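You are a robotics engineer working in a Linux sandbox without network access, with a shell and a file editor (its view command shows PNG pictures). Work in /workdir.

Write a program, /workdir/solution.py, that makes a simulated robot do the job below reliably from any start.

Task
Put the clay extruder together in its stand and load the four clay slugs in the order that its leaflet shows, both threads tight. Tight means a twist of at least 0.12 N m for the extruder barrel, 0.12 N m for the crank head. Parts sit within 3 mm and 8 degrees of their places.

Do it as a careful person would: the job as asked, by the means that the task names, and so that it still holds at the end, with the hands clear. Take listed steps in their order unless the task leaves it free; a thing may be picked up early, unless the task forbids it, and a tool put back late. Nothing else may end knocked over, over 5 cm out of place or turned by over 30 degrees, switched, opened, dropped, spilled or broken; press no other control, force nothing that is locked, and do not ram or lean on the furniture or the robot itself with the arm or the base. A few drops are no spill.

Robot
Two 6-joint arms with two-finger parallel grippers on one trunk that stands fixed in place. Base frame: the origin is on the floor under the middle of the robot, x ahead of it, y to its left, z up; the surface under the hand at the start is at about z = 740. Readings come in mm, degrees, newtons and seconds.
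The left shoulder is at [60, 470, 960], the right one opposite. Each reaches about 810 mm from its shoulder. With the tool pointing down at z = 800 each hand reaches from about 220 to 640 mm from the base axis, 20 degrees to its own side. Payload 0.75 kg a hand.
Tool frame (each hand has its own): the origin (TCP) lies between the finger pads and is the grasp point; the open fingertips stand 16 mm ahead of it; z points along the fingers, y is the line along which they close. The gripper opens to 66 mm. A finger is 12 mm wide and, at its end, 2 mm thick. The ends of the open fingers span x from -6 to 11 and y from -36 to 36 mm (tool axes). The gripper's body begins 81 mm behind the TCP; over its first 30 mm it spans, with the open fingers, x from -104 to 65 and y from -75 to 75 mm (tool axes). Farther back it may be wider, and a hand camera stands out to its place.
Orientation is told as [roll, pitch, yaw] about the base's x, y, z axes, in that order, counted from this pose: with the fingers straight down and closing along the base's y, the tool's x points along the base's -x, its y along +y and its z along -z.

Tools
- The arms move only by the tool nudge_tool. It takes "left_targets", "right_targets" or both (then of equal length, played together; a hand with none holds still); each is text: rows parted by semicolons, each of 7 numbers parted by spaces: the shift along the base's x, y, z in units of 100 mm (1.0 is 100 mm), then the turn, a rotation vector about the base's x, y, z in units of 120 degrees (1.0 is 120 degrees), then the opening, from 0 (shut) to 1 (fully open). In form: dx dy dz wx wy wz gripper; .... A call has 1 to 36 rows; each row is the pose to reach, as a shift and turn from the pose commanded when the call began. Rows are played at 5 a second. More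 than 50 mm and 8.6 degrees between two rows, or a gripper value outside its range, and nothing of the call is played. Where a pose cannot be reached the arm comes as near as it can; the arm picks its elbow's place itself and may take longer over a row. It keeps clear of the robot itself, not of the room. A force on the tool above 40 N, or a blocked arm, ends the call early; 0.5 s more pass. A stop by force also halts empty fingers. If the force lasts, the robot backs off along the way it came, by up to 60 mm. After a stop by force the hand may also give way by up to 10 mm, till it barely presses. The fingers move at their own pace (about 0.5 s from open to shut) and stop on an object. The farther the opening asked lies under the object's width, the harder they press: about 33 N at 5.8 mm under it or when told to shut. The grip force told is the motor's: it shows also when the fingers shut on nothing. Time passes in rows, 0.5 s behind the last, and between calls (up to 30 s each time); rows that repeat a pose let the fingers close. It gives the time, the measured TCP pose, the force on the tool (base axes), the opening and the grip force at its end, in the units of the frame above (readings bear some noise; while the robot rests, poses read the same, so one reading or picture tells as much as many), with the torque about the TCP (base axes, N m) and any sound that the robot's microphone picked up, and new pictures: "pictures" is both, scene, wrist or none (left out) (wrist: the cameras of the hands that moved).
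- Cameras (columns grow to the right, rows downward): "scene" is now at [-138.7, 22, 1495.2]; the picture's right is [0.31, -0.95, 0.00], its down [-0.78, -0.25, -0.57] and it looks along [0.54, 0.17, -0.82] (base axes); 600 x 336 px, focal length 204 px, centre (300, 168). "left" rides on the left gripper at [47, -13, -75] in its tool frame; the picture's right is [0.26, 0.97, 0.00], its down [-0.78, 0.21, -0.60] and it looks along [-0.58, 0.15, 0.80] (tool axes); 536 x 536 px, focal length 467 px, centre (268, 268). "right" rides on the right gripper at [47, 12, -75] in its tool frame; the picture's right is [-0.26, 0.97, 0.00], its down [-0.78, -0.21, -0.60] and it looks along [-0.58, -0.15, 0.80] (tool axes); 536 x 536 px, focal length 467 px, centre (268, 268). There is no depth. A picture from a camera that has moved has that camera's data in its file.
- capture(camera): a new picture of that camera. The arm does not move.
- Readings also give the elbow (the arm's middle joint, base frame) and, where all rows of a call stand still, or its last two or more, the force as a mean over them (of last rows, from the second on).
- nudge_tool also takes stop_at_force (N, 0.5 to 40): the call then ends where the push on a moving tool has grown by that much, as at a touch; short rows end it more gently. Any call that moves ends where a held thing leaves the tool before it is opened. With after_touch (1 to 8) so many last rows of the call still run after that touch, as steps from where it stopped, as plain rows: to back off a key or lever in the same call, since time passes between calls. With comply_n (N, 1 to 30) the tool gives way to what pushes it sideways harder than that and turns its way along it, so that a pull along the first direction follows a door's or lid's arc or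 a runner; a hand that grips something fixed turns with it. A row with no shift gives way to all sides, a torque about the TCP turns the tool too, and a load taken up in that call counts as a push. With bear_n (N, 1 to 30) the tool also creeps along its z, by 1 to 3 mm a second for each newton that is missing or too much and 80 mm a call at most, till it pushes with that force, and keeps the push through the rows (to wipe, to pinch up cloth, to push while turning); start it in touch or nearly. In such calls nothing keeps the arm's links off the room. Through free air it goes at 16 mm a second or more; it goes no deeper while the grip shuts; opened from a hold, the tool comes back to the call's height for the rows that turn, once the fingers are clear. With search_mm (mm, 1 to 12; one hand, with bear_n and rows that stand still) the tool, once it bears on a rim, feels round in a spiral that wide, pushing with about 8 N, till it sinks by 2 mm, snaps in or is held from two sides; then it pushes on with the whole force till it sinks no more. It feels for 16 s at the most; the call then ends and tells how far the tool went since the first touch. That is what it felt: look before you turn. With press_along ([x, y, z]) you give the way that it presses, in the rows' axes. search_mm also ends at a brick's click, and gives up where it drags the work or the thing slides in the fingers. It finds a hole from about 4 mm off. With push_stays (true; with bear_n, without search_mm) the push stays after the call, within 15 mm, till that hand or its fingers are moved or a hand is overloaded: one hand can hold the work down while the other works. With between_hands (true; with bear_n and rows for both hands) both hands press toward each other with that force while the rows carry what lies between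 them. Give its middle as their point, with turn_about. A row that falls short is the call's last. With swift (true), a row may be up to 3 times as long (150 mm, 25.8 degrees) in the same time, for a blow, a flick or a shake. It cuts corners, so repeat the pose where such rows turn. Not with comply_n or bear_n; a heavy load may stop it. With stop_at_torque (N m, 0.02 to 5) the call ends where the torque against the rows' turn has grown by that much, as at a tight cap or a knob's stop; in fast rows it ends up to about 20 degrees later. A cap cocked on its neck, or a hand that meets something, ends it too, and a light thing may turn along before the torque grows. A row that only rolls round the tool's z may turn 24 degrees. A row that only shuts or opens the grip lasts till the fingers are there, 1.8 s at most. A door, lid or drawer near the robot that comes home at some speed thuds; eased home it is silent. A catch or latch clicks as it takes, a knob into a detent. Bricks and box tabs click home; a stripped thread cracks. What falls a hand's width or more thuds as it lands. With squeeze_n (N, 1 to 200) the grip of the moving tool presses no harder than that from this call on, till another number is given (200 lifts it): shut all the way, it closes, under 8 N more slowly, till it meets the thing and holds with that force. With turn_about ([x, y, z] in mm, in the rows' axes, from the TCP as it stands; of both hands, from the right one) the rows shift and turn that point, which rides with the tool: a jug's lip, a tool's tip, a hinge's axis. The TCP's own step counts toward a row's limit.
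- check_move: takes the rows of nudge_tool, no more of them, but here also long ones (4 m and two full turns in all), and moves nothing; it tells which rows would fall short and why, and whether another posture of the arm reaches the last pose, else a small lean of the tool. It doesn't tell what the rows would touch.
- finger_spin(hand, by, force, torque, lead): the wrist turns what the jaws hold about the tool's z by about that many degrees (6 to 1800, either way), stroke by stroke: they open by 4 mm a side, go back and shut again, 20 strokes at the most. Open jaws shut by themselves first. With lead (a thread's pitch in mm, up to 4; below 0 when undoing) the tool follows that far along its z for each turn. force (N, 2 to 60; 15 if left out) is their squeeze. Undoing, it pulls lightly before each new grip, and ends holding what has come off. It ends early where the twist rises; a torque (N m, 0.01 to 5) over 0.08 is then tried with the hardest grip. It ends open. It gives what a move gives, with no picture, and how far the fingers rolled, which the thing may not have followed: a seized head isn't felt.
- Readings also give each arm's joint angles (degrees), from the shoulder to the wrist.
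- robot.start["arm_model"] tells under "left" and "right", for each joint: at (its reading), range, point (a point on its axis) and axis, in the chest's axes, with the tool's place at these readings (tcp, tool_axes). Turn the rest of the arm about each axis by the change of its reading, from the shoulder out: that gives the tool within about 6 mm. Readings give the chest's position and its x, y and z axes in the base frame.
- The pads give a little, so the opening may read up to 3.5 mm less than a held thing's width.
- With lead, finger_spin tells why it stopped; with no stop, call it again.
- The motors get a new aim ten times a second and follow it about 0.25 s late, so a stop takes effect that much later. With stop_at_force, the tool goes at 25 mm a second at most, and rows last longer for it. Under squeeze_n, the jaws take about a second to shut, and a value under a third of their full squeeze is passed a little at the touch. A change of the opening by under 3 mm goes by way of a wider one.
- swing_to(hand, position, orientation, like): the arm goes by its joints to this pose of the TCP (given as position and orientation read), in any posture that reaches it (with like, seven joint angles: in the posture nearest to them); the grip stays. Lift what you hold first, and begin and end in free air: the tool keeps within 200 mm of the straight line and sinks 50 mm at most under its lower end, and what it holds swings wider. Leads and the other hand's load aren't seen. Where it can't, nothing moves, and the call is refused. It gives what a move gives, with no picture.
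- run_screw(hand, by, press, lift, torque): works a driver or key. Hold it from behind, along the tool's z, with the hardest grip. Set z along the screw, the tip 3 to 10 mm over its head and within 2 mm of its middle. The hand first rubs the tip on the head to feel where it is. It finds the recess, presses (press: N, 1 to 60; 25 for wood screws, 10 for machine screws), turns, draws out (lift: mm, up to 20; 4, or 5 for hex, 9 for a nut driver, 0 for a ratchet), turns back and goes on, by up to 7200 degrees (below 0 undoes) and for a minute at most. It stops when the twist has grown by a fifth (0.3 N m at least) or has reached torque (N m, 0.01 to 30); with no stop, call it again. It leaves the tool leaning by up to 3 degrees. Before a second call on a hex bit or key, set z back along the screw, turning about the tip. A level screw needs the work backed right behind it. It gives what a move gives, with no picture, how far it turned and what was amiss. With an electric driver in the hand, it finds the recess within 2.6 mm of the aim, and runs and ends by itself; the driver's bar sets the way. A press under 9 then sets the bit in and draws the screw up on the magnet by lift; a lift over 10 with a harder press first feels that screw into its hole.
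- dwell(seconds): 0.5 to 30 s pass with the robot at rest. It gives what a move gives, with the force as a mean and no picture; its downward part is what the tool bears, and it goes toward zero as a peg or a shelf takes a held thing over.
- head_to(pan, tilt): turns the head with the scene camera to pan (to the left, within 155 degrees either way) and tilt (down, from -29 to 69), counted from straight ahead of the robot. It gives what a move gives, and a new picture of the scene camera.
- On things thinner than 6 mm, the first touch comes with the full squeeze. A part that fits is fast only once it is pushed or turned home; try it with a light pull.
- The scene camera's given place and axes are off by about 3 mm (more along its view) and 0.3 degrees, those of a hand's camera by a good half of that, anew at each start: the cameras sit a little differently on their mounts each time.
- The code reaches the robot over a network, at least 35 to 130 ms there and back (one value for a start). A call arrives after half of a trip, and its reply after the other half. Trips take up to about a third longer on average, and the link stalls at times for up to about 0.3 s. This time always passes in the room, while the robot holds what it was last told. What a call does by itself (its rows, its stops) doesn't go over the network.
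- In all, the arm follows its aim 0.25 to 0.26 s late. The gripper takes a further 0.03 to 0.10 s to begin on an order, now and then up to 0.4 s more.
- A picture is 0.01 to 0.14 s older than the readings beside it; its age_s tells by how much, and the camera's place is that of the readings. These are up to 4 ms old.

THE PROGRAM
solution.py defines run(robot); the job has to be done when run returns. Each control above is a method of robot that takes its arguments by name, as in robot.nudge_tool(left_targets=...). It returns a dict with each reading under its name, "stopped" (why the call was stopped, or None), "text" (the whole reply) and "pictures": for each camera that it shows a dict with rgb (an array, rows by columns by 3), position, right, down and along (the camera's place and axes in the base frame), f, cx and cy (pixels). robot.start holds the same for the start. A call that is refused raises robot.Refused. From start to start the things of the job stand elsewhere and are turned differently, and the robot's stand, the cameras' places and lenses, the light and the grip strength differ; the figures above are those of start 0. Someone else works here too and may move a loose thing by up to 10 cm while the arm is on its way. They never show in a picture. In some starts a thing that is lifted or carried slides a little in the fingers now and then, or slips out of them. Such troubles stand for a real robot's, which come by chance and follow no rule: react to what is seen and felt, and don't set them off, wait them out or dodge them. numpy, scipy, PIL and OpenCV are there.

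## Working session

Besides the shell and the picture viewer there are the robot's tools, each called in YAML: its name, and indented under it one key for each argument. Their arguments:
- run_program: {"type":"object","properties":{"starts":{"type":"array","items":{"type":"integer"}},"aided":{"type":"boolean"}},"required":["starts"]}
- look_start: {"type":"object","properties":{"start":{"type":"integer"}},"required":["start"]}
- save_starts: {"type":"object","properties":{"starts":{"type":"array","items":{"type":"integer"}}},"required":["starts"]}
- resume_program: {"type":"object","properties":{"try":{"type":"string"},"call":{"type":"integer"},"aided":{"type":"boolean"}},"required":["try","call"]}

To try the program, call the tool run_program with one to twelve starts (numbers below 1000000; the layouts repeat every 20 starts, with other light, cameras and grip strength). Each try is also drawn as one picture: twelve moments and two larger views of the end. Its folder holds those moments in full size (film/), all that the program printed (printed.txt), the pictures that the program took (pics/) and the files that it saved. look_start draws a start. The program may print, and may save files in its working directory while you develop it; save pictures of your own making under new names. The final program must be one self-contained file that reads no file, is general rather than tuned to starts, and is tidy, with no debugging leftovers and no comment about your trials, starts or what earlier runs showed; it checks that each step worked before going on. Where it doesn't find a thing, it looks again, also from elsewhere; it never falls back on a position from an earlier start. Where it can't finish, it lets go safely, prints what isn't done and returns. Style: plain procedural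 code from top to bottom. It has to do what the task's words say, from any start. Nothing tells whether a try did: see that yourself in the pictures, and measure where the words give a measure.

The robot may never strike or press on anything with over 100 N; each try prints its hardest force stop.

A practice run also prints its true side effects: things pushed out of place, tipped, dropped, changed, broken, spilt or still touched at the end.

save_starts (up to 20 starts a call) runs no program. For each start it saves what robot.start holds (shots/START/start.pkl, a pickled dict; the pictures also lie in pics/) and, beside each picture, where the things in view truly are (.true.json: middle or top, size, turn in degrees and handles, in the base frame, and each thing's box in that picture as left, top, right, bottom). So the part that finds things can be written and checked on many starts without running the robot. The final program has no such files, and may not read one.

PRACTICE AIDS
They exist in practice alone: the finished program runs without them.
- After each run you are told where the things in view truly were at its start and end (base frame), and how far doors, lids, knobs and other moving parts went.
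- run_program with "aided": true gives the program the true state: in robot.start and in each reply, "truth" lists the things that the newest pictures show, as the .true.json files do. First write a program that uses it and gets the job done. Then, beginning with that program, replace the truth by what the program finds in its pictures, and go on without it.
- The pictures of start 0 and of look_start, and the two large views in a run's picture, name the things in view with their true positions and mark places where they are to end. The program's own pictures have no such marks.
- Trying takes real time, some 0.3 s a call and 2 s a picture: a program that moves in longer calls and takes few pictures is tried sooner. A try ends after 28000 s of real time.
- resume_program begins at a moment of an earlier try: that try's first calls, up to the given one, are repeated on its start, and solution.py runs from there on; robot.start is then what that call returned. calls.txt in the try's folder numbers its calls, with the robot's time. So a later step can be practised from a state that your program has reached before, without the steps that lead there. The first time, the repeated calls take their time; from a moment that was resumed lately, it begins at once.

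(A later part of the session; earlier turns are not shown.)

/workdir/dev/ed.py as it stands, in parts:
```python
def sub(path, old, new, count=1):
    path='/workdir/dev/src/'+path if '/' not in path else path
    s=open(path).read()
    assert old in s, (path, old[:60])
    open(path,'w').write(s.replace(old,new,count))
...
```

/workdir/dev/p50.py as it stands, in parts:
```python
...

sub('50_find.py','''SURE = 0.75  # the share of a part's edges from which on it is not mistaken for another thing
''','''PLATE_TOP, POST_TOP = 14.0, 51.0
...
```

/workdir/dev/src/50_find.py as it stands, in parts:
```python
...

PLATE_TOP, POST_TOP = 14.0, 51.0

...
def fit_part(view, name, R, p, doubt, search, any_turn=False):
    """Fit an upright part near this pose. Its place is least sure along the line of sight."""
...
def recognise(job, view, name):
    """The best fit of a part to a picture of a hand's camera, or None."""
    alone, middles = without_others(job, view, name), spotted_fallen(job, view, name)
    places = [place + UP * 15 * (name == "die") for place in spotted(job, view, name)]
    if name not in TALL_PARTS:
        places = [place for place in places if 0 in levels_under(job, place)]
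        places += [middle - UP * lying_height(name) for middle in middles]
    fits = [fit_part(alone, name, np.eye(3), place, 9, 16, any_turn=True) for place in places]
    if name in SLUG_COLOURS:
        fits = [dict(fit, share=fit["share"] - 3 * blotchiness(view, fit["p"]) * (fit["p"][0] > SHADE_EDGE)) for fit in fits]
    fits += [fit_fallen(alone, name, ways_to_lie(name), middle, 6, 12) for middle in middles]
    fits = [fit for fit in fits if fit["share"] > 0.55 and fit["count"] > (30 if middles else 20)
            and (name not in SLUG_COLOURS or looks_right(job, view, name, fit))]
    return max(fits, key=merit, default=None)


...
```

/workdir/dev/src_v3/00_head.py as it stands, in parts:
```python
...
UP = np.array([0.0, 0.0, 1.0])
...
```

```bash
cd /workdir; cat dev/src/40_see.py dev/src/60_handle.py
```

```text
# ---------------------------------------------------------------- looking with the hand's camera

ORIGIN = np.eye(3), np.zeros(3)
LOWEST_LOOK = TABLE + 135


def tool_view(job, arm):
    """A new picture of the hand's camera, placed in the tool's frame, with the fingers marked as covered."""
    move(job, arm, [arm["aim"]], pictures="wrist")
    view = make_view(arm["reply"]["pictures"][arm["side"]])
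    R, p = arm["read"]
    view["R"], view["p"] = arm["camera"] or (R.T @ view["R"], R.T @ (view["p"] - p))
    if not arm["camera"]:
        find_camera(arm, view)
    cover(view, fingers(max(arm["opening"], 17)), *ORIGIN)
    return view


def find_camera(arm, view):
    """Learn how the camera sits on its mount, from where it sees the open fingertips."""
    view["covered"][int(0.62 * len(view["covered"])):] = 1
    fit = fit_shape(view, fingers(arm["opening"]), *ORIGIN, [1.7] * 3 + [0.17] * 3, 20)
    view["covered"][:] = 0
    if fit["share"] > 0.6:
        arm["camera"] = view["R"], view["p"] = fit["R"].T @ view["R"], fit["R"].T @ (view["p"] - fit["p"])


def best_fit(view, shape, starts, spread, search):
    fits = [fit_shape(view, shape, R, p, spread, search) for R, p in starts]
    return max(fits, key=lambda fit: fit["share"] * min(fit["count"], 40))


def measure_load(arm, view):
    """Measure how the part sits between the pads now. It may have slid along them, or swung about them."""
    load = arm["load"]
    part = PARTS[load["name"]]
    pivot = load["p"] + load["R"][:, 2] * part["grip"][0]
    down = -tool_pose(arm)[0][2] * [1, 0, 1]
    shape = raised(part["shape"], -part["grip"][0])
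    far = range(0, 25 if load["name"] in TALL_PARTS else 13, 3)
    for swings, slides, enough in (((0, -6, 6), (0, -3, 3), 0.65), ((0, -10, 10, -20, 20), far, 0.45)):
        starts = [(turn([0, swing, 0]) @ load["R"], pivot + slide * down) for swing in swings for slide in slides]
        fit = best_fit(view, shape, starts, [2.5, 0.4, 2.5, 0.7, 3, 0.7], 10)
        if fit["share"] > enough and holds(arm):
            load.update(R=fit["R"], p=fit["p"] - fit["R"][:, 2] * part["grip"][0])
            cover(view, part["shape"], load["R"], load["p"], 4)
            return
    raise Trouble(f"the {load['name']} is not in the fingers as it should be")


def holds(arm):
    """Whether the fingers are shut on something as wide as what they were to grip."""
    return arm["asked"] == 0 and -4.5 < arm["opening"] - arm["width"] < 0.2 * arm["width"]


def look(job, arm):
    """A new picture of the hand's camera, placed in the base frame. A held part is measured anew in it."""
    view = tool_view(job, arm)
    if arm["load"]:
        measure_load(arm, view)
    arm["view"] = view
    R, p = tool_pose(arm)
    return dict(view, R=R @ view["R"], p=R @ view["p"] + p)


def look_at(job, arm, target, distance=270.0, swing=0.0, tilt=0.0):
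    """Take a picture of a place from afar, with the hand turned as near to swing and tilt as suits, or give None."""
    solids, points = obstacles(job, target), hand_points(FULL_OPENING)
    camera = np.array([47, -12 * np.sign(arm["shoulder"][1]), -75])
    sight = np.array([-0.49, 0.12 * np.sign(arm["shoulder"][1]), 0.86])
    choices = []
    for turned, tilted in itertools.product(range(-80, 81, 20), range(-16, 33, 8)):
        R = pointing(outward(arm, target) + turned, tilted)
        p = target - R @ (camera + distance * sight)
        p[2] = max(p[2], LOWEST_LOOK)
        line = np.linspace(target, p + R @ camera, 30)[2:]
        hidden = clearance(solids, line + UP * 6) < 6
        choices.append((min(comfort(arm, solids, points, R, p - UP * SAG), 8) - 6 * hidden
                        - abs(turned - swing) / 40 - abs(tilted - tilt) / 12, R, p))
    score, R, p = max(choices, key=lambda choice: choice[0])
    if score < -6:
        return None
    travel(job, arm, R, p, FULL_OPENING)
    return look(job, arm)


def look_down(job, arm, target):
    """Take a picture from straight above a place."""
    solids, points = obstacles(job), hand_points(FULL_OPENING)
    choices = []
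    for turned, tilted in itertools.product(range(-160, 161, 20), (-16, -24, -32)):
        R = pointing(outward(arm, target) + turned, tilted)
        p = target + UP * 140 - R @ arm["camera"][1]
        choices.append((comfort(arm, solids, points, R, p - UP * SAG) - abs(turned) / 100, R, p))
    _, R, p = max(choices, key=lambda choice: choice[0])
    travel(job, arm, R, p, FULL_OPENING)
    return look(job, arm)


def calibrate(job):
    """Learn how far each joint lies from its reading, and where the stand is, from several views of the stand."""
    state = np.zeros(18)
    cov = np.diag(np.square([1.5, 1.5, 1.5, 3, 3, 3] * 2 + [15, 15, 0.7, 0.1, 0.1, 6]))
    R_given, p_given = job["stand"]
    shape = raised(STAND, -30)
    for first, arm in zip((0, 6), job["arms"]):
        good = 0
        for distance, swing, tilt in ((310, 0, 0), (230, 60, 0), (230, -60, 0), (260, 0, 24), (220, 0, -8),
                                      (300, 40, 8), (300, -40, 8)):
            R, p = job["stand"][0], job["stand"][1] + UP * 30
            view = look_at(job, arm, p, distance, swing, tilt)
            if not view:
                continue
            jacobian = forward(arm, inverse(arm, *arm["read"]))[2]
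            model = np.c_[np.zeros((6, 12)), np.eye(6)]
            model[:, first:first + 6] = -jacobian
            model[:3, first:first + 6] -= np.radians(np.cross(jacobian[3:].T, p - arm["read"][1])).T
            doubt = model @ cov @ model.T + np.diag(np.square([1, 1, 1, 0.3, 0.3, 0.3]))
            errors = np.random.default_rng(0).multivariate_normal(np.zeros(6), doubt, 10 if good else 40)
            fit = best_fit(view, shape, [(turn(error[3:]) @ R, p + error[:3]) for error in errors],
                           2 * np.sqrt(np.diag(doubt)) + 1, 20 if good else 45)
            if fit["share"] < 0.5 or not arm["camera"]:
                continue
            gain = cov @ model.T @ np.linalg.inv(doubt + 2 * fit["cov"])
            state += gain @ np.r_[fit["p"] - p, turn_of(fit["R"] @ R.T)]
            cov -= gain @ model @ cov
            job["arms"][0]["offsets"], job["arms"][1]["offsets"] = state[:6].copy(), state[6:12].copy()
            job["stand"] = turn(state[15:]) @ R_given, p_given + state[12:15]
            good += 1
            if good == 5:
                break
        park(job, arm)
        if good < 3:
            raise Trouble(f"the {arm['side']} hand's camera doesn't make out the stand")


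# ---------------------------------------------------------------- picking up and putting in

SOCKET_TOP = 50.75
SHIFTS = np.vstack([np.zeros(3), 3 * np.eye(3), -3 * np.eye(3)])


def assembly(job):
    """The stand with those parts in it that show from outside."""
    return joined([STAND] + [placed(PARTS[name]["shape"], *pose) for name, pose in job["seats"].items()])


def mouth(job):
    """The uppermost part in the stand, with its origin in the mouth that takes the next one, and that mouth's height."""
    if not job["seats"]:
        return raised(STAND, -SOCKET_TOP), SOCKET_TOP
    name, (_, seat) = list(job["seats"].items())[-1]
    return raised(PARTS[name]["shape"], -PARTS[name]["height"]), seat[2] + PARTS[name]["height"]


def mouth_place(job):
    return job["stand"][1] + UP * mouth(job)[1]


def tool_place(grip, R, p):
    """The tool's position for gripping, turned as R, at the point p."""
    return p - R @ [grip[1], 0, grip[2]]


def grip_pose(grip, p, yaw, tilt):
    """The tool's pose for gripping an upright part that stands at p."""
    R = pointing(yaw, tilt)
    return R, tool_place(grip, R, p + UP * grip[0])


def best_yaw(arm, grip, solids, points, R, p, tilt, period):
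    """How well it suits to hold a part at this pose, and the best yaw for that."""
    middle = outward(arm, p)
    first = middle + wrapped(heading(R[:, 1]) - middle, period) if period else middle
    yaws = [yaw for yaw in first + np.arange(-12, 13) * (period or 10) if abs(yaw - middle) <= 120]
    return max((comfort(arm, solids, points, *grip_pose(grip, p, yaw, tilt)) - abs(yaw - middle) / 90, yaw) for yaw in yaws)


def entry_yaw(job, arm, name, solids, grip, tilt):
    """How well it suits to bring a part to the mouth with this grip and tilt, and the best yaw for that."""
    points = hand_points(PARTS[name]["width"] + 18)
    return best_yaw(arm, grip, solids, points, job["stand"][0], mouth_place(job) + UP * 15, tilt, 60 * (name == "nozzle"))


def plan(job, name):
    """Choose the arm and how to turn the tool for picking a part up, such that it can be put in as well."""
    part = PARTS[name]
    R, p = job["places"][name]
    round_part, round_stand = obstacles(job, p), obstacles(job, job["stand"][1])
    points = hand_points(part["width"] + 18)
    coming_in = np.vstack([points, points - [0, 0, 25]])
    best = dict(score=-np.inf)
    for tilt, arm in itertools.product(sorted(range(-16, 57, 4), key=abs), job["arms"]):
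        if best["score"] > 10 - abs(tilt) / 8:
            break
        picking, yaw = best_yaw(arm, part["grip"], round_part, coming_in, R, p, tilt, part["period"])
        score = min(picking, entry_yaw(job, arm, name, round_stand, part["grip"], tilt)[0]) - abs(tilt) / 8
        if score > best["score"]:
            best = dict(score=score, arm=arm, R=pointing(yaw, tilt))
    return best


def set_fingers(job, arm, opening, **options):
    move(job, arm, [arm["aim"]] * 2, opening, **options)


def rise(job, arm, height):
    """Lift the tool straight up."""
    pose = tool_pose(arm)
    glide(job, arm, *lifted(arm, pose, pose[1][2] + height))


def over(arm, name, grip, R, p):
    """The pose from which the open fingers come down round a part, to the pose R, p."""
    return lifted(arm, (R, p - R[:, 2] * (PARTS[name]["height"] - grip[0] - grip[2] + 32)))


def close_in(job, arm, name, R, p, level=1.3):
    """Bring the open fingers down round a part, to within `level` of this pose's height."""
    arm["asked"] = min(PARTS[name]["width"] + 18, FULL_OPENING)
    steer(job, arm, *lifted(arm, (R, p - R[:, 2] * 8)), 2.5, 4)
    steer(job, arm, R, p, 1.1, level)


def shut_on(job, arm, name, by_its_ends=False):
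    set_fingers(job, arm, 0, squeeze_n=PARTS[name]["squeeze"])
    arm["width"] = PARTS[name]["height" if by_its_ends else "width"]
    if not holds(arm):
        raise Trouble(f"the fingers did not close on the {name}")


def pick(job, arm, name, grip, R):
    """Grip a part with the tool turned as R, and lift it.

    On the stand, the fingertips keep above the mouth. Near the base, the part is drawn out from under its edge.
    """
    R_part, p_part = job["places"][name]
    travel(job, arm, *over(arm, name, grip, R, tool_place(grip, R, p_part + R_part[:, 2] * grip[0])), FULL_OPENING)
    view = look(job, arm)
    if name in job["fallen"] and (lean(R_part) > 2 or at_stand(job, p_part)):
        fit = fit_fallen(view, name, [R_part], middle_of(name, R_part, p_part), 4, 25)
    else:
        fit = fit_part(view, name, R_part, p_part, 4, 25)
    if fit["share"] < 0.55 or np.linalg.norm(fit["p"] - p_part) > 20:
        raise Trouble(f"the {name} is no longer where it was")
    job["places"][name] = fit["R"], fit["p"]
    R = fit["R"] @ R_part.T @ R
    p = tool_place(grip, R, fit["p"] + fit["R"][:, 2] * grip[0])
    if at_stand(job, middle_of(name, fit["R"], fit["p"])):
        tips = box([-2, -PARTS[name]["width"] / 2, 16], [8, PARTS[name]["width"] / 2, 16])
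        p[2] = max(p[2], mouth_place(job)[2] + 2 - (tips @ R[2]).min())
        close_in(job, arm, name, R, p)
    elif name == "die" and name in job["fallen"]:
        close_in(job, arm, name, R, p + UP * 5)
        press_down(job, arm, R, p - UP * 3, 0.5)
    else:
        close_in(job, arm, name, R, p)
    shut_on(job, arm, name, abs(R[:, 1] @ fit["R"][:, 2]) > 0.7)
    R, p = tool_pose(arm)
    off_base = np.array([np.clip(SHADE_EDGE - p[0], 0, 15), 0, 0])
    off_middle = R[:, 1] @ (middle_of(name, fit["R"], fit["p"]) - p)
    arm["load"] = dict(name=name, R=R.T @ fit["R"], p=R.T @ (fit["p"] - p) - [0, off_middle, 0],
                       origin=(fit["R"], fit["p"] + off_base))
    del job["places"][name]
    glide(job, arm, *lifted(arm, (R, p + off_base), p[2] + 25))


def holding_pose(arm, R, p):
    """The tool's pose that holds its load at p, upright in the frame R, with the pads closing along that frame's y."""
    load = arm["load"]
    up = load["R"][:, 2]
    sideways = np.array([0, 1, 0]) - up * up[1]
    sideways /= np.linalg.norm(sideways)
    R_tool = R @ np.array([np.cross(sideways, up), sideways, up])
    return R_tool, p - R_tool @ load["p"]


def measure_mouth(job, view):
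    """The pose of the stand's uppermost mouth as this picture shows it."""
    top, height = mouth(job)
    R, p = job["stand"][0], job["stand"][1] + UP * height
    whole = best_fit(view, raised(assembly(job), -height), [(R, p + shift) for shift in SHIFTS], [3, 3, 3, 1, 1, 1.5], 16)
    fit = fit_shape(view, top, whole["R"], whole["p"], [1.5, 1.5, 0.7, 1, 1, 1.5])
    if fit["share"] < 0.45 or fit["count"] < 20:
        raise Trouble("the extruder doesn't show as it should")
    return whole["R"], fit["p"]


def hover(job, arm, yaw):
    """Bring the load over the mouth, as little to one side as lets the camera see it, and measure both."""
    entry = mouth_place(job)
    rim = entry + loop(15, 0)
    choices = []
    for x, y in itertools.product(range(-30, 31, 5), repeat=2):
        R, p = holding_pose(arm, turn(UP * yaw), entry + turn(UP * yaw) @ [x, y, 16])
        seen = visible(arm["view"], project(arm["view"], (rim - p) @ R)).mean()
        choices.append((min(seen, 0.85) - np.hypot(x, y) / 70 + min(slack(arm, R, p) - 3, 0) / 10, R, p))
    _, R, p = max(choices, key=lambda choice: choice[0])
    travel(job, arm, *lifted(arm, (R, p)))
    return measure_mouth(job, look(job, arm))


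def let_go(job, arm, height, back=0.0):
    """Stop pressing, open the fingers, and draw the hand so far back along them and then up by this height."""
    arm["load"] = None
    glide(job, arm, *tool_pose(arm))
    set_fingers(job, arm, FULL_OPENING)
    if back:
        R, p = tool_pose(arm)
        glide(job, arm, *lifted(arm, (R, p - R[:, 2] * back)))
    rise(job, arm, height)


def above_grip(name, grip="grip"):
    """How far the open hand has to rise to come clear of a part."""
    return PARTS[name]["height"] - PARTS[name][grip][0] + 25


def fingertip_room(arm):
    """How far the load may go into the mouth before the fingertips meet the rim. With the crank they pass outside it."""
    load = arm["load"]
    return np.inf if load["name"] == "crank" else min((np.array([x, 0, 16]) - load["p"]) @ load["R"][:, 2] for x in (-3, 9))


def line_up(job, arm, name):
    """Hold the load just over the mouth, turned to fit. Gives its frame and the mouth's place."""
    up, foot = arm["load"]["R"][:, 2], arm["load"]["p"]
    tilt = heading([-up[2], -up[0]])
    suits, yaw = entry_yaw(job, arm, name, obstacles(job, job["stand"][1]), (0, foot[0], foot[2]), tilt)
    if suits < -5:
        raise Trouble(f"the {name} has swung in the fingers, too far to be put in")
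    R_mouth, entry = hover(job, arm, yaw)
    R = R_mouth @ turn(UP * (yaw - heading(R_mouth[:, 0])))
    if name == "nozzle":
        held = R_mouth.T @ holding_pose(arm, R, entry)[0] @ arm["load"]["R"]
        R = R @ turn(-UP * wrapped(heading(held[:, 0]), 60))
    steer(job, arm, *holding_pose(arm, R, entry + R[:, 2] * 11), 2, 3)
    look(job, arm)
    steer(job, arm, *holding_pose(arm, R, entry + R[:, 2] * max(3.5, 1.5 - fingertip_room(arm))), 0.6, 1.5)
    return R, entry


def lower(job, arm, name, R, entry):
    """Lower the load into the mouth as far as the fingertips allow, which with the die is not at all. Tells if it went in."""
    wanted, enough, hardest = PARTS[name]["entering"]
    depth = min(wanted, fingertip_room(arm) - 1)
    return not wanted or press_down(job, arm, *holding_pose(arm, R, entry - R[:, 2] * depth), hardest) < max(depth - enough, 1.5)


def note_put_in(job, arm):
    """Note that the load is now in the stand."""
    name = arm["load"]["name"]
    if "rest" in PARTS[name]:
        turned = heading((job["stand"][0].T @ tool_pose(arm)[0] @ arm["load"]["R"])[:, 0])
        job["seats"][name] = turn(UP * turned * (name == "crank")), UP * PARTS[name]["rest"]
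    job["put_in"].append(name)


def put_in(job, arm, name):
    """Set the load into the mouth and let go of it. A loose part slides down the rest of the way."""
    look(job, arm)
    for _ in range(3):
        if lower(job, arm, name, *line_up(job, arm, name)):
            break
        rise(job, arm, 20)
    else:
        raise Trouble(f"the {name} did not go in")
    note_put_in(job, arm)
    let_go(job, arm, above_grip(name))


def set_down(job, arm, R_part, place):
    """Set the load down on a place, turned as R_part, and let go of it."""
    load = arm["load"]
    R = R_part @ load["R"].T
    middle = R @ middle_of(load["name"], load["R"], load["p"])
    p = place - [middle[0], middle[1], (load_points(load) @ R[2]).min()]
    rise(job, arm, 25)
    travel(job, arm, *lifted(arm, (R, p + UP * 15)))
    press_down(job, arm, R, p - UP * 3, 0.0)
    job["places"][load["name"]] = R_part, R @ load["p"] + p
    let_go(job, arm, above_grip(load["name"]), 25)


# ---------------------------------------------------------------- standing a fallen part up

def clear_place(job, arm, solids):
    """A place on the table that has room round it and lies well within the arm's reach."""
    places = job["stand"][1] + [(x, y, 0) for x in range(-120, 101, 20) for y in range(-260, 261, 20)]
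    return max(places, key=lambda place: min(clearance(solids, place + loop(5, 5, 4)), 70)
               - abs(np.linalg.norm((place - arm["shoulder"])[:2]) - 450) / 8)


def settling(name, angle):
    """What it costs to let go of a part that leans by this angle: the least if it surely drops on its foot."""
    quarters = round(abs(angle) / 90)
    tipping = heading([PARTS[name]["height"], PARTS[name]["width"]])
    off = abs(wrapped(angle, 90))
    return 7 * quarters + off / 15 if off < (90 - tipping if quarters == 1 else tipping) / 2 else np.inf


def ways_to_turn(job, arm, name, grip, points):
    """The ways to move a fallen part to a clear place, as (worth, its orientation, the tool's, its pose there).

    Gripped by its sides, it can be tipped up. Gripped by its ends, it can only be laid down more handily.
    """
    part, R_part, solids = PARTS[name], job["places"][name][0], obstacles(job)
    place = clear_place(job, arm, solids)
    settings = [(*best_yaw(arm, grip, solids, points, np.eye(3), place, tilt, 0), tilt) for tilt in range(-50, 81, 5)]
    crosswise = pointing(best_yaw(arm, grip, solids, points, turn(UP * outward(arm, place)), place, 0, 180)[1], 0)
    ends = [R_part] if "seat" in part else [R_part, R_part @ turn([180, 0, 0])]
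    ways = []
    for tilt in range(-180, 180, 5):
        worth, R_there = max(((room / 2 - settling(name, wrapped(tilt - lower)) + np.cos(np.radians(lower)), pointing(yaw, lower))
                              for room, yaw, lower in settings if room > 0), key=lambda way: way[0], default=(-np.inf, DOWN))
        ways += [(worth, end, end @ pointing(yaw, tilt), R_there)
                 for end in ends for yaw in range(0, 360, 30 if part["period"] else 10)]
        ways += [(-15, R_part, R_part @ turn([side, 0, 0]) @ pointing(0, tilt), crosswise)
                 for side in (90, -90) if name not in TALL_PARTS]
    return [(worth - R[2, 2], end, R, (R_there @ R.T @ end, place)) for worth, end, R, R_there in ways
            if worth > -np.inf and R[2, 2] < -0.55 and abs(R[2, 1]) < 0.15]


def turn_over(job, name):
    """Pick a fallen part up and set it down upright, or else so that it can be stood up next time."""
    part, (R_part, foot) = PARTS[name], job["places"][name]
    grip, middle = (part["body"], 3, 16 if name == "die" else 12), middle_of(name, R_part, foot)
    solids = obstacles(job, np.linspace(foot, foot + R_part[:, 2] * part["height"], 5))
    points = hand_points(part["width"] + 18)
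    choices = []
    for arm in job["arms"]:
        for worth, end, R, goal in ways_to_turn(job, arm, name, grip, points):
            room = comfort(arm, solids, points, R, tool_place(grip, R, middle + UP * 5))
            if room > 0:
                choices.append((worth + room, arm, end, R, goal))
    if not choices:
        raise Trouble(f"the {name} lies where no hand can grip it")
    _, arm, end, R, goal = max(choices, key=lambda choice: choice[0])
    job["places"][name] = end, middle - end[:, 2] * grip[0]
    pick(job, take_turn(job, arm), name, grip, R)
    arm["load"]["origin"] = goal
    set_down(job, arm, *goal)
```

```bash
cd /workdir; cat dev/src/65_check.py dev/src/70_screw.py dev/src/80_run.py; cat dev/dbg.py dev/e1.py dev/build.py
```

```text
# ---------------------------------------------------------------- checking what was put in

FINGERTIPS = (0, 3, 16)
# How red and how blue the bore looks against the stand's plate, by the part that is uppermost in it.
BORE_TINTS = dict(nozzle=(-0.35, 0.55), die=(0.19, 0.07), white=(0.19, 0.07), black=(0.19, 0.07), purple=(0.19, 0.31),
                  pink=(0.58, 0.25), piston=(0.38, -0.76))


def take_back(job, name):
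    """Note that a part is not in its place in the stand after all."""
    job["seats"].pop(name, None)
    job["put_in"].remove(name)
    job["fallen"].add(name)
    job["places"][name] = job["stand"]


def measure_seat(job, arm, name):
    """The pose of the uppermost part in a picture from the side, and how far it is over its seat and out of true."""
    part, (R, p) = PARTS[name], job["seats"][name]
    R_stand, p_stand = job["stand"]
    below = placed(assembly(dict(seats={key: pose for key, pose in job["seats"].items() if key != name})), R.T, -R.T @ p)
    planes = below["planes"] + part["shape"]["planes"]
    turns = range(0, part["period"], 15) if part["period"] else [0]
    wobble = 0.2 if "twist" in part else 2
    for swing in (0, 50, -50):
        view = look_at(job, arm, p_stand + p + UP * min(part["height"] / 2, 15), 210, swing, 16)
        if not view:
            continue
        base = best_fit(view, dict(below, planes=planes), [(R_stand @ R, p_stand + p + shift) for shift in SHIFTS],
                        [3, 3, 3, 1, 1, 1.5], 16)
        starts = [(base["R"] @ turn(UP * angle), base["p"] + UP * z) for z in (0, 3, 6, 9) for angle in turns]
        fit = best_fit(view, dict(part["shape"], planes=planes), starts, [0.2, 0.2, 2, wobble, wobble, 8 if part["period"] else 0], 0)
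        if min(base["share"], fit["share"]) > 0.6:
            return (fit["R"], fit["p"]), (fit["p"] - base["p"])[2] + p[2] - part["seat"], lean(base["R"].T @ fit["R"])
    take_back(job, name)
    raise Trouble(f"the {name} doesn't show in the stand")


def check_nozzle(job, arm):
    """See that the nozzle is down in its socket."""
    _, height, angle = measure_seat(job, arm, "nozzle")
    if height > 2.5 or angle > 5:
        take_back(job, "nozzle")
        raise Trouble("the nozzle is not down in its socket")


def ring_share(view, ring):
    """How much of a ring shows as an edge."""
    pixels = project(view, ring)
    normals = pixels - pixels.mean(0)
    offsets, clear = edge_profiles(view, pixels, normals / np.linalg.norm(normals, axis=1)[:, None], 3)
    return (clear * (np.abs(offsets) < 0.7)).max(1).mean()


def blue_round(view, entry):
    """The points of a ring on the die's seat, about its middle, and how blue each of them looks."""
    ring = loop(0.4 * PARTS["die"]["width"], 0)[:-1]
    red, _, blue = sample(view["smooth"], project(view, entry + ring - UP * 9)[None])[0].T + 8
    return ring, np.log(blue / red)


def lies_square(view, name, R, entry, clear):
    """Whether a loose part lies square in the bore: the die hides all the blue under it, the others show a round rim."""
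    if name == "die":
        return np.ptp(blue_round(view, entry)[1]) < 0.45
    return max(ring_share(view, loop(PARTS[name]["width"] / 2, -depth) @ R.T + entry) for depth in range(6, 90, 2)) > clear


def where_to_push(view, name, entry):
    """The point, from the mouth's middle, to which the fingertips push a stuck part: for a tilted die, on its high side."""
    if name != "die":
        return -3 * UP
    ring, blue = blue_round(view, entry)
    return turn(UP * heading(blue @ ring)) @ [-5.5, 0, -10]


def lies_on_rim(job, arm, name):
    """Whether a loose part stands or lies level on the mouth, so that pushing it cannot help."""
    pose = perched(job, arm, name)
    return bool(pose) and abs(wrapped(lean(pose[0]), 90)) < 15 and middle_of(name, *pose)[2] > mouth_place(job)[2]


def poke(job, arm, goal, hardest):
    """Push what has stuck in the mouth down with the shut fingertips, towards this point from the mouth's middle."""
    entry = mouth_place(job)
    solids, points = obstacles(job, entry), hand_points(FULL_OPENING)
    choices = [(*best_yaw(arm, FINGERTIPS, solids, points, job["stand"][0], entry + UP * 25, tilt, 0), tilt)
               for tilt in range(0, 45, 4)]
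    _, yaw, tilt = max(choices, key=lambda choice: choice[0] - choice[2] / 8)
    travel(job, arm, *lifted(arm, grip_pose(FINGERTIPS, entry + UP * 35, yaw, tilt)))
    entry = measure_mouth(job, look(job, arm))[1]
    set_fingers(job, arm, 0, squeeze_n=10)
    steer(job, arm, *grip_pose(FINGERTIPS, entry + np.append(goal[:2], 20), yaw, tilt), 1.0, 3)
    press_down(job, arm, *grip_pose(FINGERTIPS, entry + goal, yaw, tilt), hardest)
    rise(job, arm, 32 - goal[2])
    set_fingers(job, arm, FULL_OPENING)


def check_inside(job, arm, name):
    """See from above that a loose part lies square down in the bore, and help it down where it has stuck."""
    for clear in (0.42, 0.33, 0.27, 0.27):
        view = look_down(job, arm, mouth_place(job))
        R, entry = measure_mouth(job, view)
        square = lies_square(view, name, R, entry, clear)
        if square or not lies_square(view, name, R, entry, 0.27) and lies_on_rim(job, arm, name):
            break
        poke(job, arm, where_to_push(view, name, entry), 8 if name == "die" else 4)
    if not square:
        take_back(job, name)
        raise Trouble(f"the {name} is stuck in the mouth")
    rings = np.vstack([loop(share * PARTS[name]["width"], -10) for share in (0.325, 0.38, 0.435)])
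    bore, plate = (sample(view["smooth"], project(view, points)[None])[0] for points in (entry + rings, job["stand"][1] + loop(45, 14)))
    seen = tints_of(bore, np.median(plate, axis=0)).mean(0)[:2]
    if np.linalg.norm(seen - BORE_TINTS[name]) > 1.5 * min(np.linalg.norm(seen - tint) for tint in BORE_TINTS.values()):
        take_back(job, name)
        raise Trouble(f"the {name} doesn't show in the bore")


# ---------------------------------------------------------------- screwing

PITCH = 1.5
# Twists as they are felt, in N m. The joints' friction alone may feel like 0.11, and a weak grip slips at 0.24.
# On its seat, a thread's twist grows by about 0.04 with each step of a stroke.
RISING, FIRM, HARD = 0.11, 0.16, 0.3
BEARING = 3.5  # N
BAR_PLAY = 22.0  # how far the crank's bar may be turned from the middle of the gap between the fingers


def plan_strokes(job, name):
    """Choose the arm and the least tilt that allow good strokes round the stand's axis, and their range of yaws."""
    foot = job["stand"][1] + job["seats"][name][1]
    plans = []
    for arm, tilt in itertools.product(job["arms"], range(0, 37, 4)):
        middle = outward(arm, foot)
        sweep = next((angle for angle in range(0, 155, 2) for side in (-1, 1)
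                      if slack(arm, *grip_pose(PARTS[name]["twist"], foot, middle + side * angle, tilt)) < 0), 155) - 2
        enough = 95 - BAR_PLAY if name == "crank" else 60
        plans.append((min(sweep, enough) - tilt / 20 + sweep / 1000, arm, tilt, (middle - sweep, middle + sweep)))
    return max(plans, key=lambda plan: plan[0])[1:]


def first_yaw(name, R, yaws):
    """The yaw at which the next stroke begins, with the part turned as R."""
    if name != "crank":
        return yaws[1]
    bar = yaws[1] + BAR_PLAY - (yaws[1] + BAR_PLAY - heading(R[:, 1])) % 180
    return min(yaws[1], bar if bar > yaws[0] + 60 else bar + BAR_PLAY)


def twist_felt(arm):
    """The twist that resists a clockwise turn, from the torque about the tool's axis and the lag of the hand's roll."""
    axis = arm["read"][0][:, 2]
    told = -np.dot(arm["reply"][arm["side"] + "_torque"], axis)
    lag = inverse(arm, *arm["aim"])[5] - inverse(arm, *arm["read"])[5] - 0.3
    return (told + STIFFNESS[5] * lag) / 2 / -axis[2]


def is_tight(felt, openings):
    """Whether the last steps' twists show a tight thread. One that pries the fingers apart is all the grip can give."""
    pried = openings[-1] - min(openings[-4:]) > 0.25 and max(felt[-3:]) > FIRM and sum(twist > RISING for twist in felt[-4:]) > 2
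    return pried or felt[-1] > HARD or sum(twist > FIRM for twist in felt[-9:]) > 4


def is_slipping(felt, openings):
    """Whether the grip has given way. Turned on from here, the part would roll out from between the pads."""
    return max(felt[-3:]) > FIRM and (felt[-1] < max(felt[-3:]) - 0.1 or openings[-1] < max(openings[-3:]) - 0.4)


def stroke(job, arm, name, angle, felt):
    """Turn the gripped part clockwise by up to this angle, in steps whose twists are added to `felt`. Tells if it got tight.

    The hand bears down on the part, the harder the more it rises, so that it cannot draw anything out of the stand.
    """
    R, p = tool_pose(arm)
    axis = p + R @ [PARTS[name]["twist"][1], 0, PARTS[name]["twist"][2]]
    way = [(turn(-UP * turned) @ R, axis + turn(-UP * turned) @ (p - axis) - UP * PITCH * turned / 360)
           for turned in np.arange(4, angle + 1, 4)]
    openings, heights = [arm["opening"]], []
    while way:
        count = 1 if max(felt[-2:]) > RISING else 3
        heights.append(tool_pose(arm)[1][2])
        press = min(BEARING + heights[-1] - min(heights), 9.0)
        move(job, arm, [command_for(arm, joints_for(arm, *pose), 0.0, press) for pose in way[:count]])
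        del way[:count]
        if twist_felt(arm) > RISING:
            move(job, arm, [arm["aim"]] * 3)
        felt.append(twist_felt(arm))
        openings.append(arm["opening"])
        if is_tight(felt, openings):
            return True
        if len(openings) > 3 and is_slipping(felt, openings):
            break
    return False


def screw(job, name):
    """Screw a part home, stroke by stroke, till it is tight and down on its seat."""
    part = PARTS[name]
    arm, tilt, yaws = plan_strokes(job, name)
    take_turn(job, arm)
    R_stand, p_stand = job["stand"]
    R, foot = R_stand @ job["seats"][name][0], p_stand + job["seats"][name][1]
    felt = [0.0]
    for _ in range(18):
        travel(job, arm, *over(arm, name, part["twist"], *grip_pose(part["twist"], foot, first_yaw(name, R, yaws), tilt)),
               FULL_OPENING)
        fit = fit_part(look(job, arm), name, R, foot, 3, 16, any_turn=True)
        if fit["share"] < 0.5:
            R, foot = measure_seat(job, arm, name)[0]
            continue
        R, foot = fit["R"], fit["p"]
        yaw = first_yaw(name, R, yaws)
        close_in(job, arm, name, *grip_pose(part["twist"], foot, yaw, tilt), 3.0)
        shut_on(job, arm, name)
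        tight = stroke(job, arm, name, yaw - yaws[0], felt)
        R = turn(UP * (heading(tool_pose(arm)[0][:, 1]) - 90 - yaw)) @ R
        job["seats"][name] = R_stand.T @ R, UP * part["seat" if tight else "rest"]
        let_go(job, arm, above_grip(name, "twist"))
        if tight:
            if measure_seat(job, arm, name)[1] > 2.8:
                raise Trouble(f"the {name} is hard to turn before it is down")
            return
    raise Trouble(f"the {name} does not get tight")


# ---------------------------------------------------------------- the job

def note_loss(job, arm):
    """Note that the load has left the fingers. Over the mouth it may have dropped in, which the step's check will show."""
    name = arm["load"]["name"]
    R, p = tool_pose(arm)
    place = np.append((R @ arm["load"]["p"] + p)[:2], TABLE)
    job["fallen"].add(name)
    if at_stand(job, place):
        note_put_in(job, arm)
    else:
        job["places"][name] = np.eye(3), place
    arm["load"] = None


def recover(job):
    """Put back what a hand still holds, and bring the hands up into free air."""
    for arm in job["arms"]:
        with contextlib.suppress(Trouble):
            if arm["load"] and holds(arm):
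                set_down(job, arm, *arm["load"]["origin"])
        if arm["load"]:
            note_loss(job, arm)
        with contextlib.suppress(Trouble):
            if arm["asked"] < FULL_OPENING or arm["read"][1][2] < LOWEST_LOOK:
                let_go(job, arm, 70)


def find_upright(job, name):
    """Find a part, and stand it up if it has fallen over."""
    for _ in range(5):
        look_for(job, name)
        if lean(job["places"][name][0]) < 12:
            return
        turn_over(job, name)
    raise Trouble(f"the {name} does not stay upright")


def fetch(job, name):
    """Find a part, pick it up and put it into the stand."""
    find_upright(job, name)
    choice = plan(job, name)
    arm = take_turn(job, choice["arm"])
    pick(job, arm, name, PARTS[name]["grip"], choice["R"])
    put_in(job, arm, name)


def add_part(job, name):
    """Do the leaflet's step for one part and check it; try again where something goes wrong."""
    for _ in range(6):
        try:
            if name not in job["put_in"]:
                fetch(job, name)
            if name == "nozzle":
                check_nozzle(job, job["working"])
            elif "twist" in PARTS[name]:
                screw(job, name)
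            else:
                check_inside(job, job["working"], name)
            return
        except Trouble as trouble:
            print(f"{name}: {trouble}")
            recover(job)
    raise Trouble(f"the {name} could not be put in its place")


def run(robot):
    job = dict(robot=robot, arms=[new_arm(robot.start, side) for side in ("left", "right")], working=None,
               stand=None, clutter=[], places={}, put_in=[], seats={}, fallen=set())
    to_do = ["nozzle", "die", "barrel", "slugs", "piston", "crank"]
    try:
        for arm in job["arms"]:
            take_over(job, arm)
        survey(job)
        calibrate(job)
        to_do[3:4] = job["order"]
        while to_do:
            add_part(job, to_do[0])
            del to_do[0]
        print("The extruder is put together and loaded, and both threads are tight.")
    except (Trouble, robot.Refused) as trouble:
        print(f"Stopped, because {trouble}. Not done: {', '.join(to_do)}.")
        recover(job)
    for arm in job["arms"]:
        with contextlib.suppress(Trouble):
            park(job, arm)
import pickle,os,time,sys
np.set_printoptions(precision=1,suppress=True,linewidth=220)
class Wrap:
    def __init__(s,robot): s.r=robot;s.start=robot.start;s.Refused=robot.Refused;s.n=0;s.t=0;s.last=robot.start
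    def __getattr__(s,name):
        f=getattr(s.r,name)
        def g(**k):
            s.n+=1;r=f(**k);s.t=r.get('clock',s.t);s.last=r
            if r.get('stopped'): log('STOP',name,r['stopped'])
            known=('clock','left_','right_','chest','head pan','stops so','left joints','right joints')
            extra=[l for l in r['text'].splitlines() if l.strip() and not l.startswith(known)]
            if extra: log('TEXT',name,' | '.join(extra)[:400])
            return r
        return g
W=None;NV=[0]
LOG=[None]
def log(*a):
    LOG[0]=LOG[0] or open('log.txt','w');print('%4d %6.1f'%(W.n,W.t),*a,flush=True,file=LOG[0])
def fitstr(f): return 'share %.2f n %d p %s r %s sd %s'%(f['share'],f['count'],f['p'],turn_of(f['R']),np.sqrt(np.diag(f['cov'])))
_make_view=make_view
def make_view(pic):
    v=_make_view(pic);v['rgb']=np.asarray(pic['rgb']);return v
def overlay(v,shape,R,p,tag):
    P,uv,n,o=edge_points(v,shape,R,p);im=np.ascontiguousarray(v['rgb'][::-1,::-1,::-1]);uv=535-uv;size=400
    im=(255*(im/255.)**.75).astype(np.uint8)
    c,hf=((uv.min(0)+uv.max(0))/2,np.ptp(uv,axis=0).max()/2+25) if len(uv) else (np.array([268,268]),268)
    s=size/(2*hf);M=np.array([[s,0,-(c[0]-hf)*s],[0,s,-(c[1]-hf)*s]]);o=cv2.warpAffine(im,M,(size,size),flags=cv2.INTER_CUBIC)
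    for u in uv: cv2.circle(o,tuple(int(x) for x in M@np.r_[u,1]*8),8,(0,0,255),-1,cv2.LINE_AA,3)
    NV[0]+=1;cv2.putText(o,'%d %s'%(W.n,tag),(3,14),0,.5,(0,255,255));os.makedirs('ov',exist_ok=True);cv2.imwrite('ov/%04d_%03d_%s.png'%(W.n,NV[0],tag.split()[0]),o)
def keep(v,**k):
    os.makedirs('views',exist_ok=True)
    pickle.dump(dict({a:b for a,b in v.items() if a!='smooth'},**k),open('views/%04d_%03d.pkl'%(W.n,NV[0]),'wb'))
_best_fit=best_fit
def best_fit(view,shape,starts,spread,search):
    f=_best_fit(view,shape,starts,spread,search);who=sys._getframe(1).f_code.co_name
    log('  fit',who,fitstr(f),'from',starts[0][1]);overlay(view,shape,f['R'],f['p'],who+' %.2f'%f['share']);keep(view,who=who,fit=f,start=starts[0],shape=shape)
    return f
_fit_fallen=fit_fallen
def fit_fallen(view,name,turns,*a):
    f=_fit_fallen(view,name,turns,*a);shape=PARTS[name]['shape'];who='fallen'
    log('  fit fallen',name,'lean %.0f hd %.0f'%(lean(f['R']),heading(f['R'][:,2])),fitstr(f),'from',a[0])
    if f['share']>0.5 or len(turns)==1: overlay(view,shape,f['R'],f['p'],who+' %.2f'%f['share']);keep(view,who=who,fit=f,shape=shape)
    return f
_steer=steer;_move=move;TR=[None]
def move(job,arm,poses,*a,**k):
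    _move(job,arm,poses,*a,**k)
    if TR[0]: TR[0]()
def steer(job,arm,R,p,*a,**k):
    out=[]
    def note():
        Rn,pn=tool_pose(arm);m=p-pn;out.append('%.1f,%.1f,%.1f/%.1f'%(*m,np.linalg.norm(turn_of(R@Rn.T))))
    note();TR[0]=note
    try: return _steer(job,arm,R,p,*a,**k)
    finally: TR[0]=None;log('  steer',*a,' '.join(out),'| lead',arm['trim'])
_travel=travel
def travel(job,arm,R,p,*a,**k):
    t=W.t;_travel(job,arm,R,p,*a,**k);log('  travel',arm['side'],'%.0fs'%(W.t-t),'miss',p-tool_pose(arm)[1])
def state(arm,tag):
    r=arm['reply'];s=arm['side'];R,p=tool_pose(arm)
    log(' ',tag,'tcp',p,'yaw %.1f'%(heading(R[:,1])-90),'F',np.array(r[s+'_force']),'T',r[s+'_torque'][2],'op',arm['opening'])
_stroke=stroke
def stroke(job,arm,name,angle,*a,**k):
    state(arm,'grip');out=[];p0=tool_pose(arm)[1];y0=heading(tool_pose(arm)[0][:,1]);tw=PARTS[name]['twist'];dev=[]
    def ax(): R,p=tool_pose(arm);return p+R@[tw[1],0,tw[2]]
    a0=ax()
    def note(): out.append('%.0f'%(100*twist_felt(arm)));dev.append(ax()-a0)
    TR[0]=note
    try: r=_stroke(job,arm,name,angle,*a,**k)
    finally:
        TR[0]=None;log('  twists',' '.join(out))
    log('  stroke %.0f turned %.0f'%(angle,(y0-heading(tool_pose(arm)[0][:,1]))%360),'dev',np.min(dev,0),np.max(dev,0),'op',arm['opening']);return r
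def brief(x):
    if isinstance(x,dict): return x['side'] if 'side' in x else '' if 'robot' in x or 'smooth' in x else '{'+' '.join('%s=%s'%(k,brief(v)) for k,v in x.items())+'}'
    if isinstance(x,np.ndarray): return 'R'+str(turn_of(x)) if x.shape==(3,3) else str(x)
    if isinstance(x,(tuple,list)): return '('+' '.join(brief(v) for v in x[:6])+')'
    if isinstance(x,float): return '%.2f'%x
    return str(x)
def traced(name,before=False):
    f=globals()[name]
    def g(*a,**k):
        if before: log(name,*[brief(x) for x in a])
        try: r=f(*a,**k)
        except Trouble as e: log(name,'TROUBLE',e);raise
        if not before: log(' ',name,*([] if before else [brief(x) for x in a]),'->',brief(r))
        return r
    globals()[name]=g
_press_down=press_down
def press_down(job,arm,R,p,*a,**k):
    global glide
    g=glide;out=[]
    def glide(job,arm,*b,**kk):
        g(job,arm,*b,**kk)
        if len(b)>3: out.append('%g:%.1f,%.1f,%.1f'%(b[3],*(tool_pose(arm)[1]-p)))
    try: return _press_down(job,arm,R,p,*a,**k)
    finally: glide=g;log('  down',' '.join(out))
_ring_share=ring_share;RINGS=[]
def ring_share(v,ring):
    r=_ring_share(v,ring);RINGS.append(r)
    if len(RINGS)==42: log('  rings %.2f'%max(RINGS),''.join('%d'%min(9,10*x) for x in RINGS));RINGS.clear()
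    return r
_rise=rise
def rise(job,arm,h):
    p=tool_pose(arm)[1];_rise(job,arm,h);log('  rise',h,tool_pose(arm)[1]-p)
for _n in('plan','line_up','measure_mouth','lower','perched','fingertip_room','plan_strokes','measure_seat'): traced(_n)
for _n in('locate','pick','put_in','look_at','screw','poke','set_down','turn_over','note_loss','recover','check_inside'): traced(_n,True)
_set_fingers=set_fingers
def set_fingers(job,arm,opening,**k):
    _set_fingers(job,arm,opening,**k);log('  fingers',opening,'->',arm['opening'],arm['reply'][arm['side']+'_grasp_force'])
def checkpoint(job,tag):
    os.makedirs('ck',exist_ok=True);pickle.dump({k:v for k,v in job.items() if k!='robot'},open('ck/%04d_%s.pkl'%(W.n,tag),'wb'));log('CHECKPOINT',tag)
def restore(path):
    job=pickle.load(open(path,'rb'));job['robot']=W;W.n=int(os.path.basename(path)[:4]);return job
def snap(job,arm,tag):
    v=tool_view(job,arm);os.makedirs('ov',exist_ok=True);im=np.ascontiguousarray(v['rgb'][::-1,::-1,::-1]);NV[0]+=1
    cv2.putText(im,'%d %s'%(W.n,tag),(3,14),0,.5,(0,255,255));cv2.imwrite('ov/%04d_%03d_snap.png'%(W.n,NV[0]),im)
    R,p=tool_pose(arm);keep(dict(v,R=R@v['R'],p=R@v['p']+p),who=tag,stand=job['stand'])

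def guarded(body):
    def run(robot):
        global W;W=Wrap(robot)
        try: body(W)
        except Exception as e:
            import traceback;log(traceback.format_exc());print('EXC',repr(e))
    return run

CALLS=[]
_play=play
def play(job,arm,poses,*a,**k):
    before=arm['aim'];r=_play(job,arm,poses,*a,**k);rp=arm['reply'];sd=arm['side']
    CALLS.append(dict(n=W.n,t=W.t,side=sd,rows=len(poses),qc=inverse(arm,*poses[-1]),qr=inverse(arm,*arm['read']),qj=np.delete(rp[sd+'_joint angles'],2),aim=poses[-1],read=arm['read'],true=tool_pose(arm),
        F=rp[sd+'_force'],T=rp[sd+'_torque'],op=arm['opening'],stopped=r,tag=TAG[0],load=arm['load'] and dict(arm['load'])))
    with open('calls.pkl','ab') as f: pickle.dump(CALLS[-1],f)
    return r
TAG=['']

_print=print
def print(*a,**k):
    _print(*a,**k)
    if 'file' not in k: log('PRINT',*a)
_add_part=add_part
def add_part(job,name):
    checkpoint(job,name);_add_part(job,name)
_screw=screw
def screw(job,name):
    checkpoint(job,name+'_in');_screw(job,name)
_calibrate=calibrate
def calibrate(job):
    log('stand',brief(job['stand']),job['order']);_calibrate(job);log('stand',brief(job['stand']),[a['offsets'] for a in job['arms']])
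run=guarded(run)
import sys,glob
src=''.join(open(f).read() for f in sorted(glob.glob('/workdir/dev/src/*.py')))
for extra in sys.argv[1:]: src+='\n\n'+open(extra).read()
open('/workdir/solution.py','w').write(src)
compile(src,'solution.py','exec');print(len(src.splitlines()),'lines')
```

```bash
cd /workdir/dev; cat ed.py; cat > p51.py <<'EOF'
from ed import *
sub('60_handle.py','''    else:
        fit = fit_part(view, name, R_part, p_part, 4, 25)
    if fit["share"] < 0.55 or''','''    else:
        levels = (0, -DIE_REST, DIE_REST) if name == "die" and name in job["fallen"] else (0,)
        fit = max((fit_part(view, name, R_part, p_part + UP * level, 4, 25) for level in levels), key=merit)
    if fit["share"] < 0.55 or''')
sub('50_find.py','PLATE_TOP, POST_TOP = 14.0, 51.0','PLATE_TOP, POST_TOP, DIE_REST = 14.0, 51.0, 15.0')
sub('50_find.py','place + UP * 15 * (name == "die")','place + UP * DIE_REST * (name == "die")')
sub('50_find.py','fit["count"] > (30 if middles else 20)','fit["count"] > (30 if middles and fit["share"] < 0.8 else 20)')
EOF
python3 p51.py; cat t_drop.py; ls ../runs/038_start211/views | sed -n 1,80p | tr '\n' ' '; grep -n "" ../runs/038_start211/log.txt | sed -n 1,5p
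```

```text
def sub(path, old, new, count=1):
    path='/workdir/dev/src/'+path if '/' not in path else path
    s=open(path).read()
    assert old in s, (path, old[:60])
    open(path,'w').write(s.replace(old,new,count))
def cut(path, start, end, new):
    path='/workdir/dev/src/'+path if '/' not in path else path
    s=open(path).read();a=s.index(start);b=s.index(end,a) if end else len(s)
    open(path,'w').write(s[:a]+new+s[b:])
# offline: recognise on saved hand views of dropped parts
import sys,glob,pickle,time,numpy as np
for f in sorted(glob.glob('/workdir/dev/src/*.py')): exec(open(f).read())
np.set_printoptions(precision=0,suppress=True)
NAMES={'nozzle':'extruder nozzle','die':'die disc','barrel':'extruder barrel','piston':'brass piston','crank':'crank head',**{c:c+' clay slug' for c in SLUG_COLOURS}}
def load(f):
    d=pickle.load(open(f,'rb'));v=d['view'];v['smooth']=cv2.GaussianBlur(v['rgb'].astype(np.float32),(0,0),0.6)
    d['job']['area']=work_area(d['job']['stand'],d['job']['leaflet']);return d
def one(f):
    d=load(f);name=d['name'];t=d['truth'].get(NAMES[name]);job=d['job'];v=d['view']
    if not t or name not in job['fallen'] or name in job['put_in']: return None
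    c=np.array(t['centre']);tag='%s %s %s t%s'%(f.split('/')[-3][4:].replace('start',''),f[-8:-4],name,t.get('tilt'))
    if d['kind']=='scene':
        L=spotted_fallen(job,v,name)+spotted(job,v,name)
        return tag+' SCENE %s rank %s'%(c,next((i for i,p in enumerate(L) if np.linalg.norm((p-c)[:2])<45),None))
    t0=time.time();fit=recognise(job,v,name)
    def s(fit):
        if not fit: return '-'
        m=fit['p']+fit['R'][:,2]*PARTS[name]['height']/2;e=m-c
        return '%.2f/%d%s lean %.0f '%(fit['share'],fit['count'],'*' if is_sure(fit) else '',lean(fit['R']))+(str(e) if np.linalg.norm(e)<30 else 'FALSE')
    return tag+' %s old %s | new %s (%.0fs)'%('in' if t['n']==d['n'] else 'out',s(d['fit']),s(fit),time.time()-t0)
if __name__=='__main__':
    from multiprocessing import Pool
    cv2.setNumThreads(1)
    fs=sorted(sum([glob.glob('/workdir/runs/%s*/drops/*.pkl'%a) for a in sys.argv[1:]],[]))
    with Pool(2) as P:
        for r in P.imap(one,fs):
            if r: print(r,flush=True)
0007_001.pkl 0009_002.pkl 0011_003.pkl 0013_004.pkl 0015_005.pkl 0018_006.pkl 0020_007.pkl 0022_008.pkl 0024_009.pkl 0026_010.pkl 0030_011.pkl 0030_012.pkl 0030_013.pkl 0033_014.pkl 0033_015.pkl 0033_016.pkl 0035_017.pkl 0035_018.pkl 0035_019.pkl 0038_020.pkl 0040_021.pkl 0047_022.pkl 0049_023.pkl 0049_024.pkl 0051_025.pkl 0064_026.pkl 0064_027.pkl 0068_028.pkl 0068_029.pkl 0068_030.pkl 0070_031.pkl 0075_032.pkl 0084_033.pkl 0084_034.pkl 0084_035.pkl 0084_036.pkl 0084_037.pkl 0084_038.pkl 0084_039.pkl 0086_040.pkl 0086_041.pkl 0086_042.pkl 0086_043.pkl 0086_044.pkl 0086_045.pkl 0086_046.pkl 0086_047.pkl 0088_048.pkl 0095_049.pkl 0097_050.pkl 0097_051.pkl 0099_052.pkl 0110_053.pkl 0114_054.pkl 0114_055.pkl 0114_056.pkl 0116_057.pkl 0122_058.pkl 0129_059.pkl 0129_060.pkl 0131_061.pkl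 0131_062.pkl 0133_063.pkl 0133_064.pkl 0137_065.pkl 0137_066.pkl 0137_067.pkl 0137_068.pkl 0137_069.pkl 0139_070.pkl 0139_071.pkl 0139_072.pkl 0139_073.pkl 0141_074.pkl 0148_075.pkl 0150_076.pkl 0150_077.pkl 0152_078.pkl 0163_079.pkl 0163_080.pkl 1:   5   10.4 stand (R[ 0.   0.  -1.1] [375.1 -63.1 740. ]) ['purple', 'white', 'pink', 'black']
2:   5   10.4 look_at  left [375.1 -63.1 770. ] 310 0 0
3:   6   16.0   travel left 6s miss [ 0.5  0.2 -0.7]
4:   7   16.7   fit calibrate share 0.83 n 406 p [382.5 -73.7 767.8] r [-1.7 -2.5  1.5] sd [0.2 0.2 0.4 0.2 0.2 0.2] from [367.4 -57.7 776.4]
5:   7   16.7 look_at  left [367.8 -59.2 770. ] 230 60 0
```

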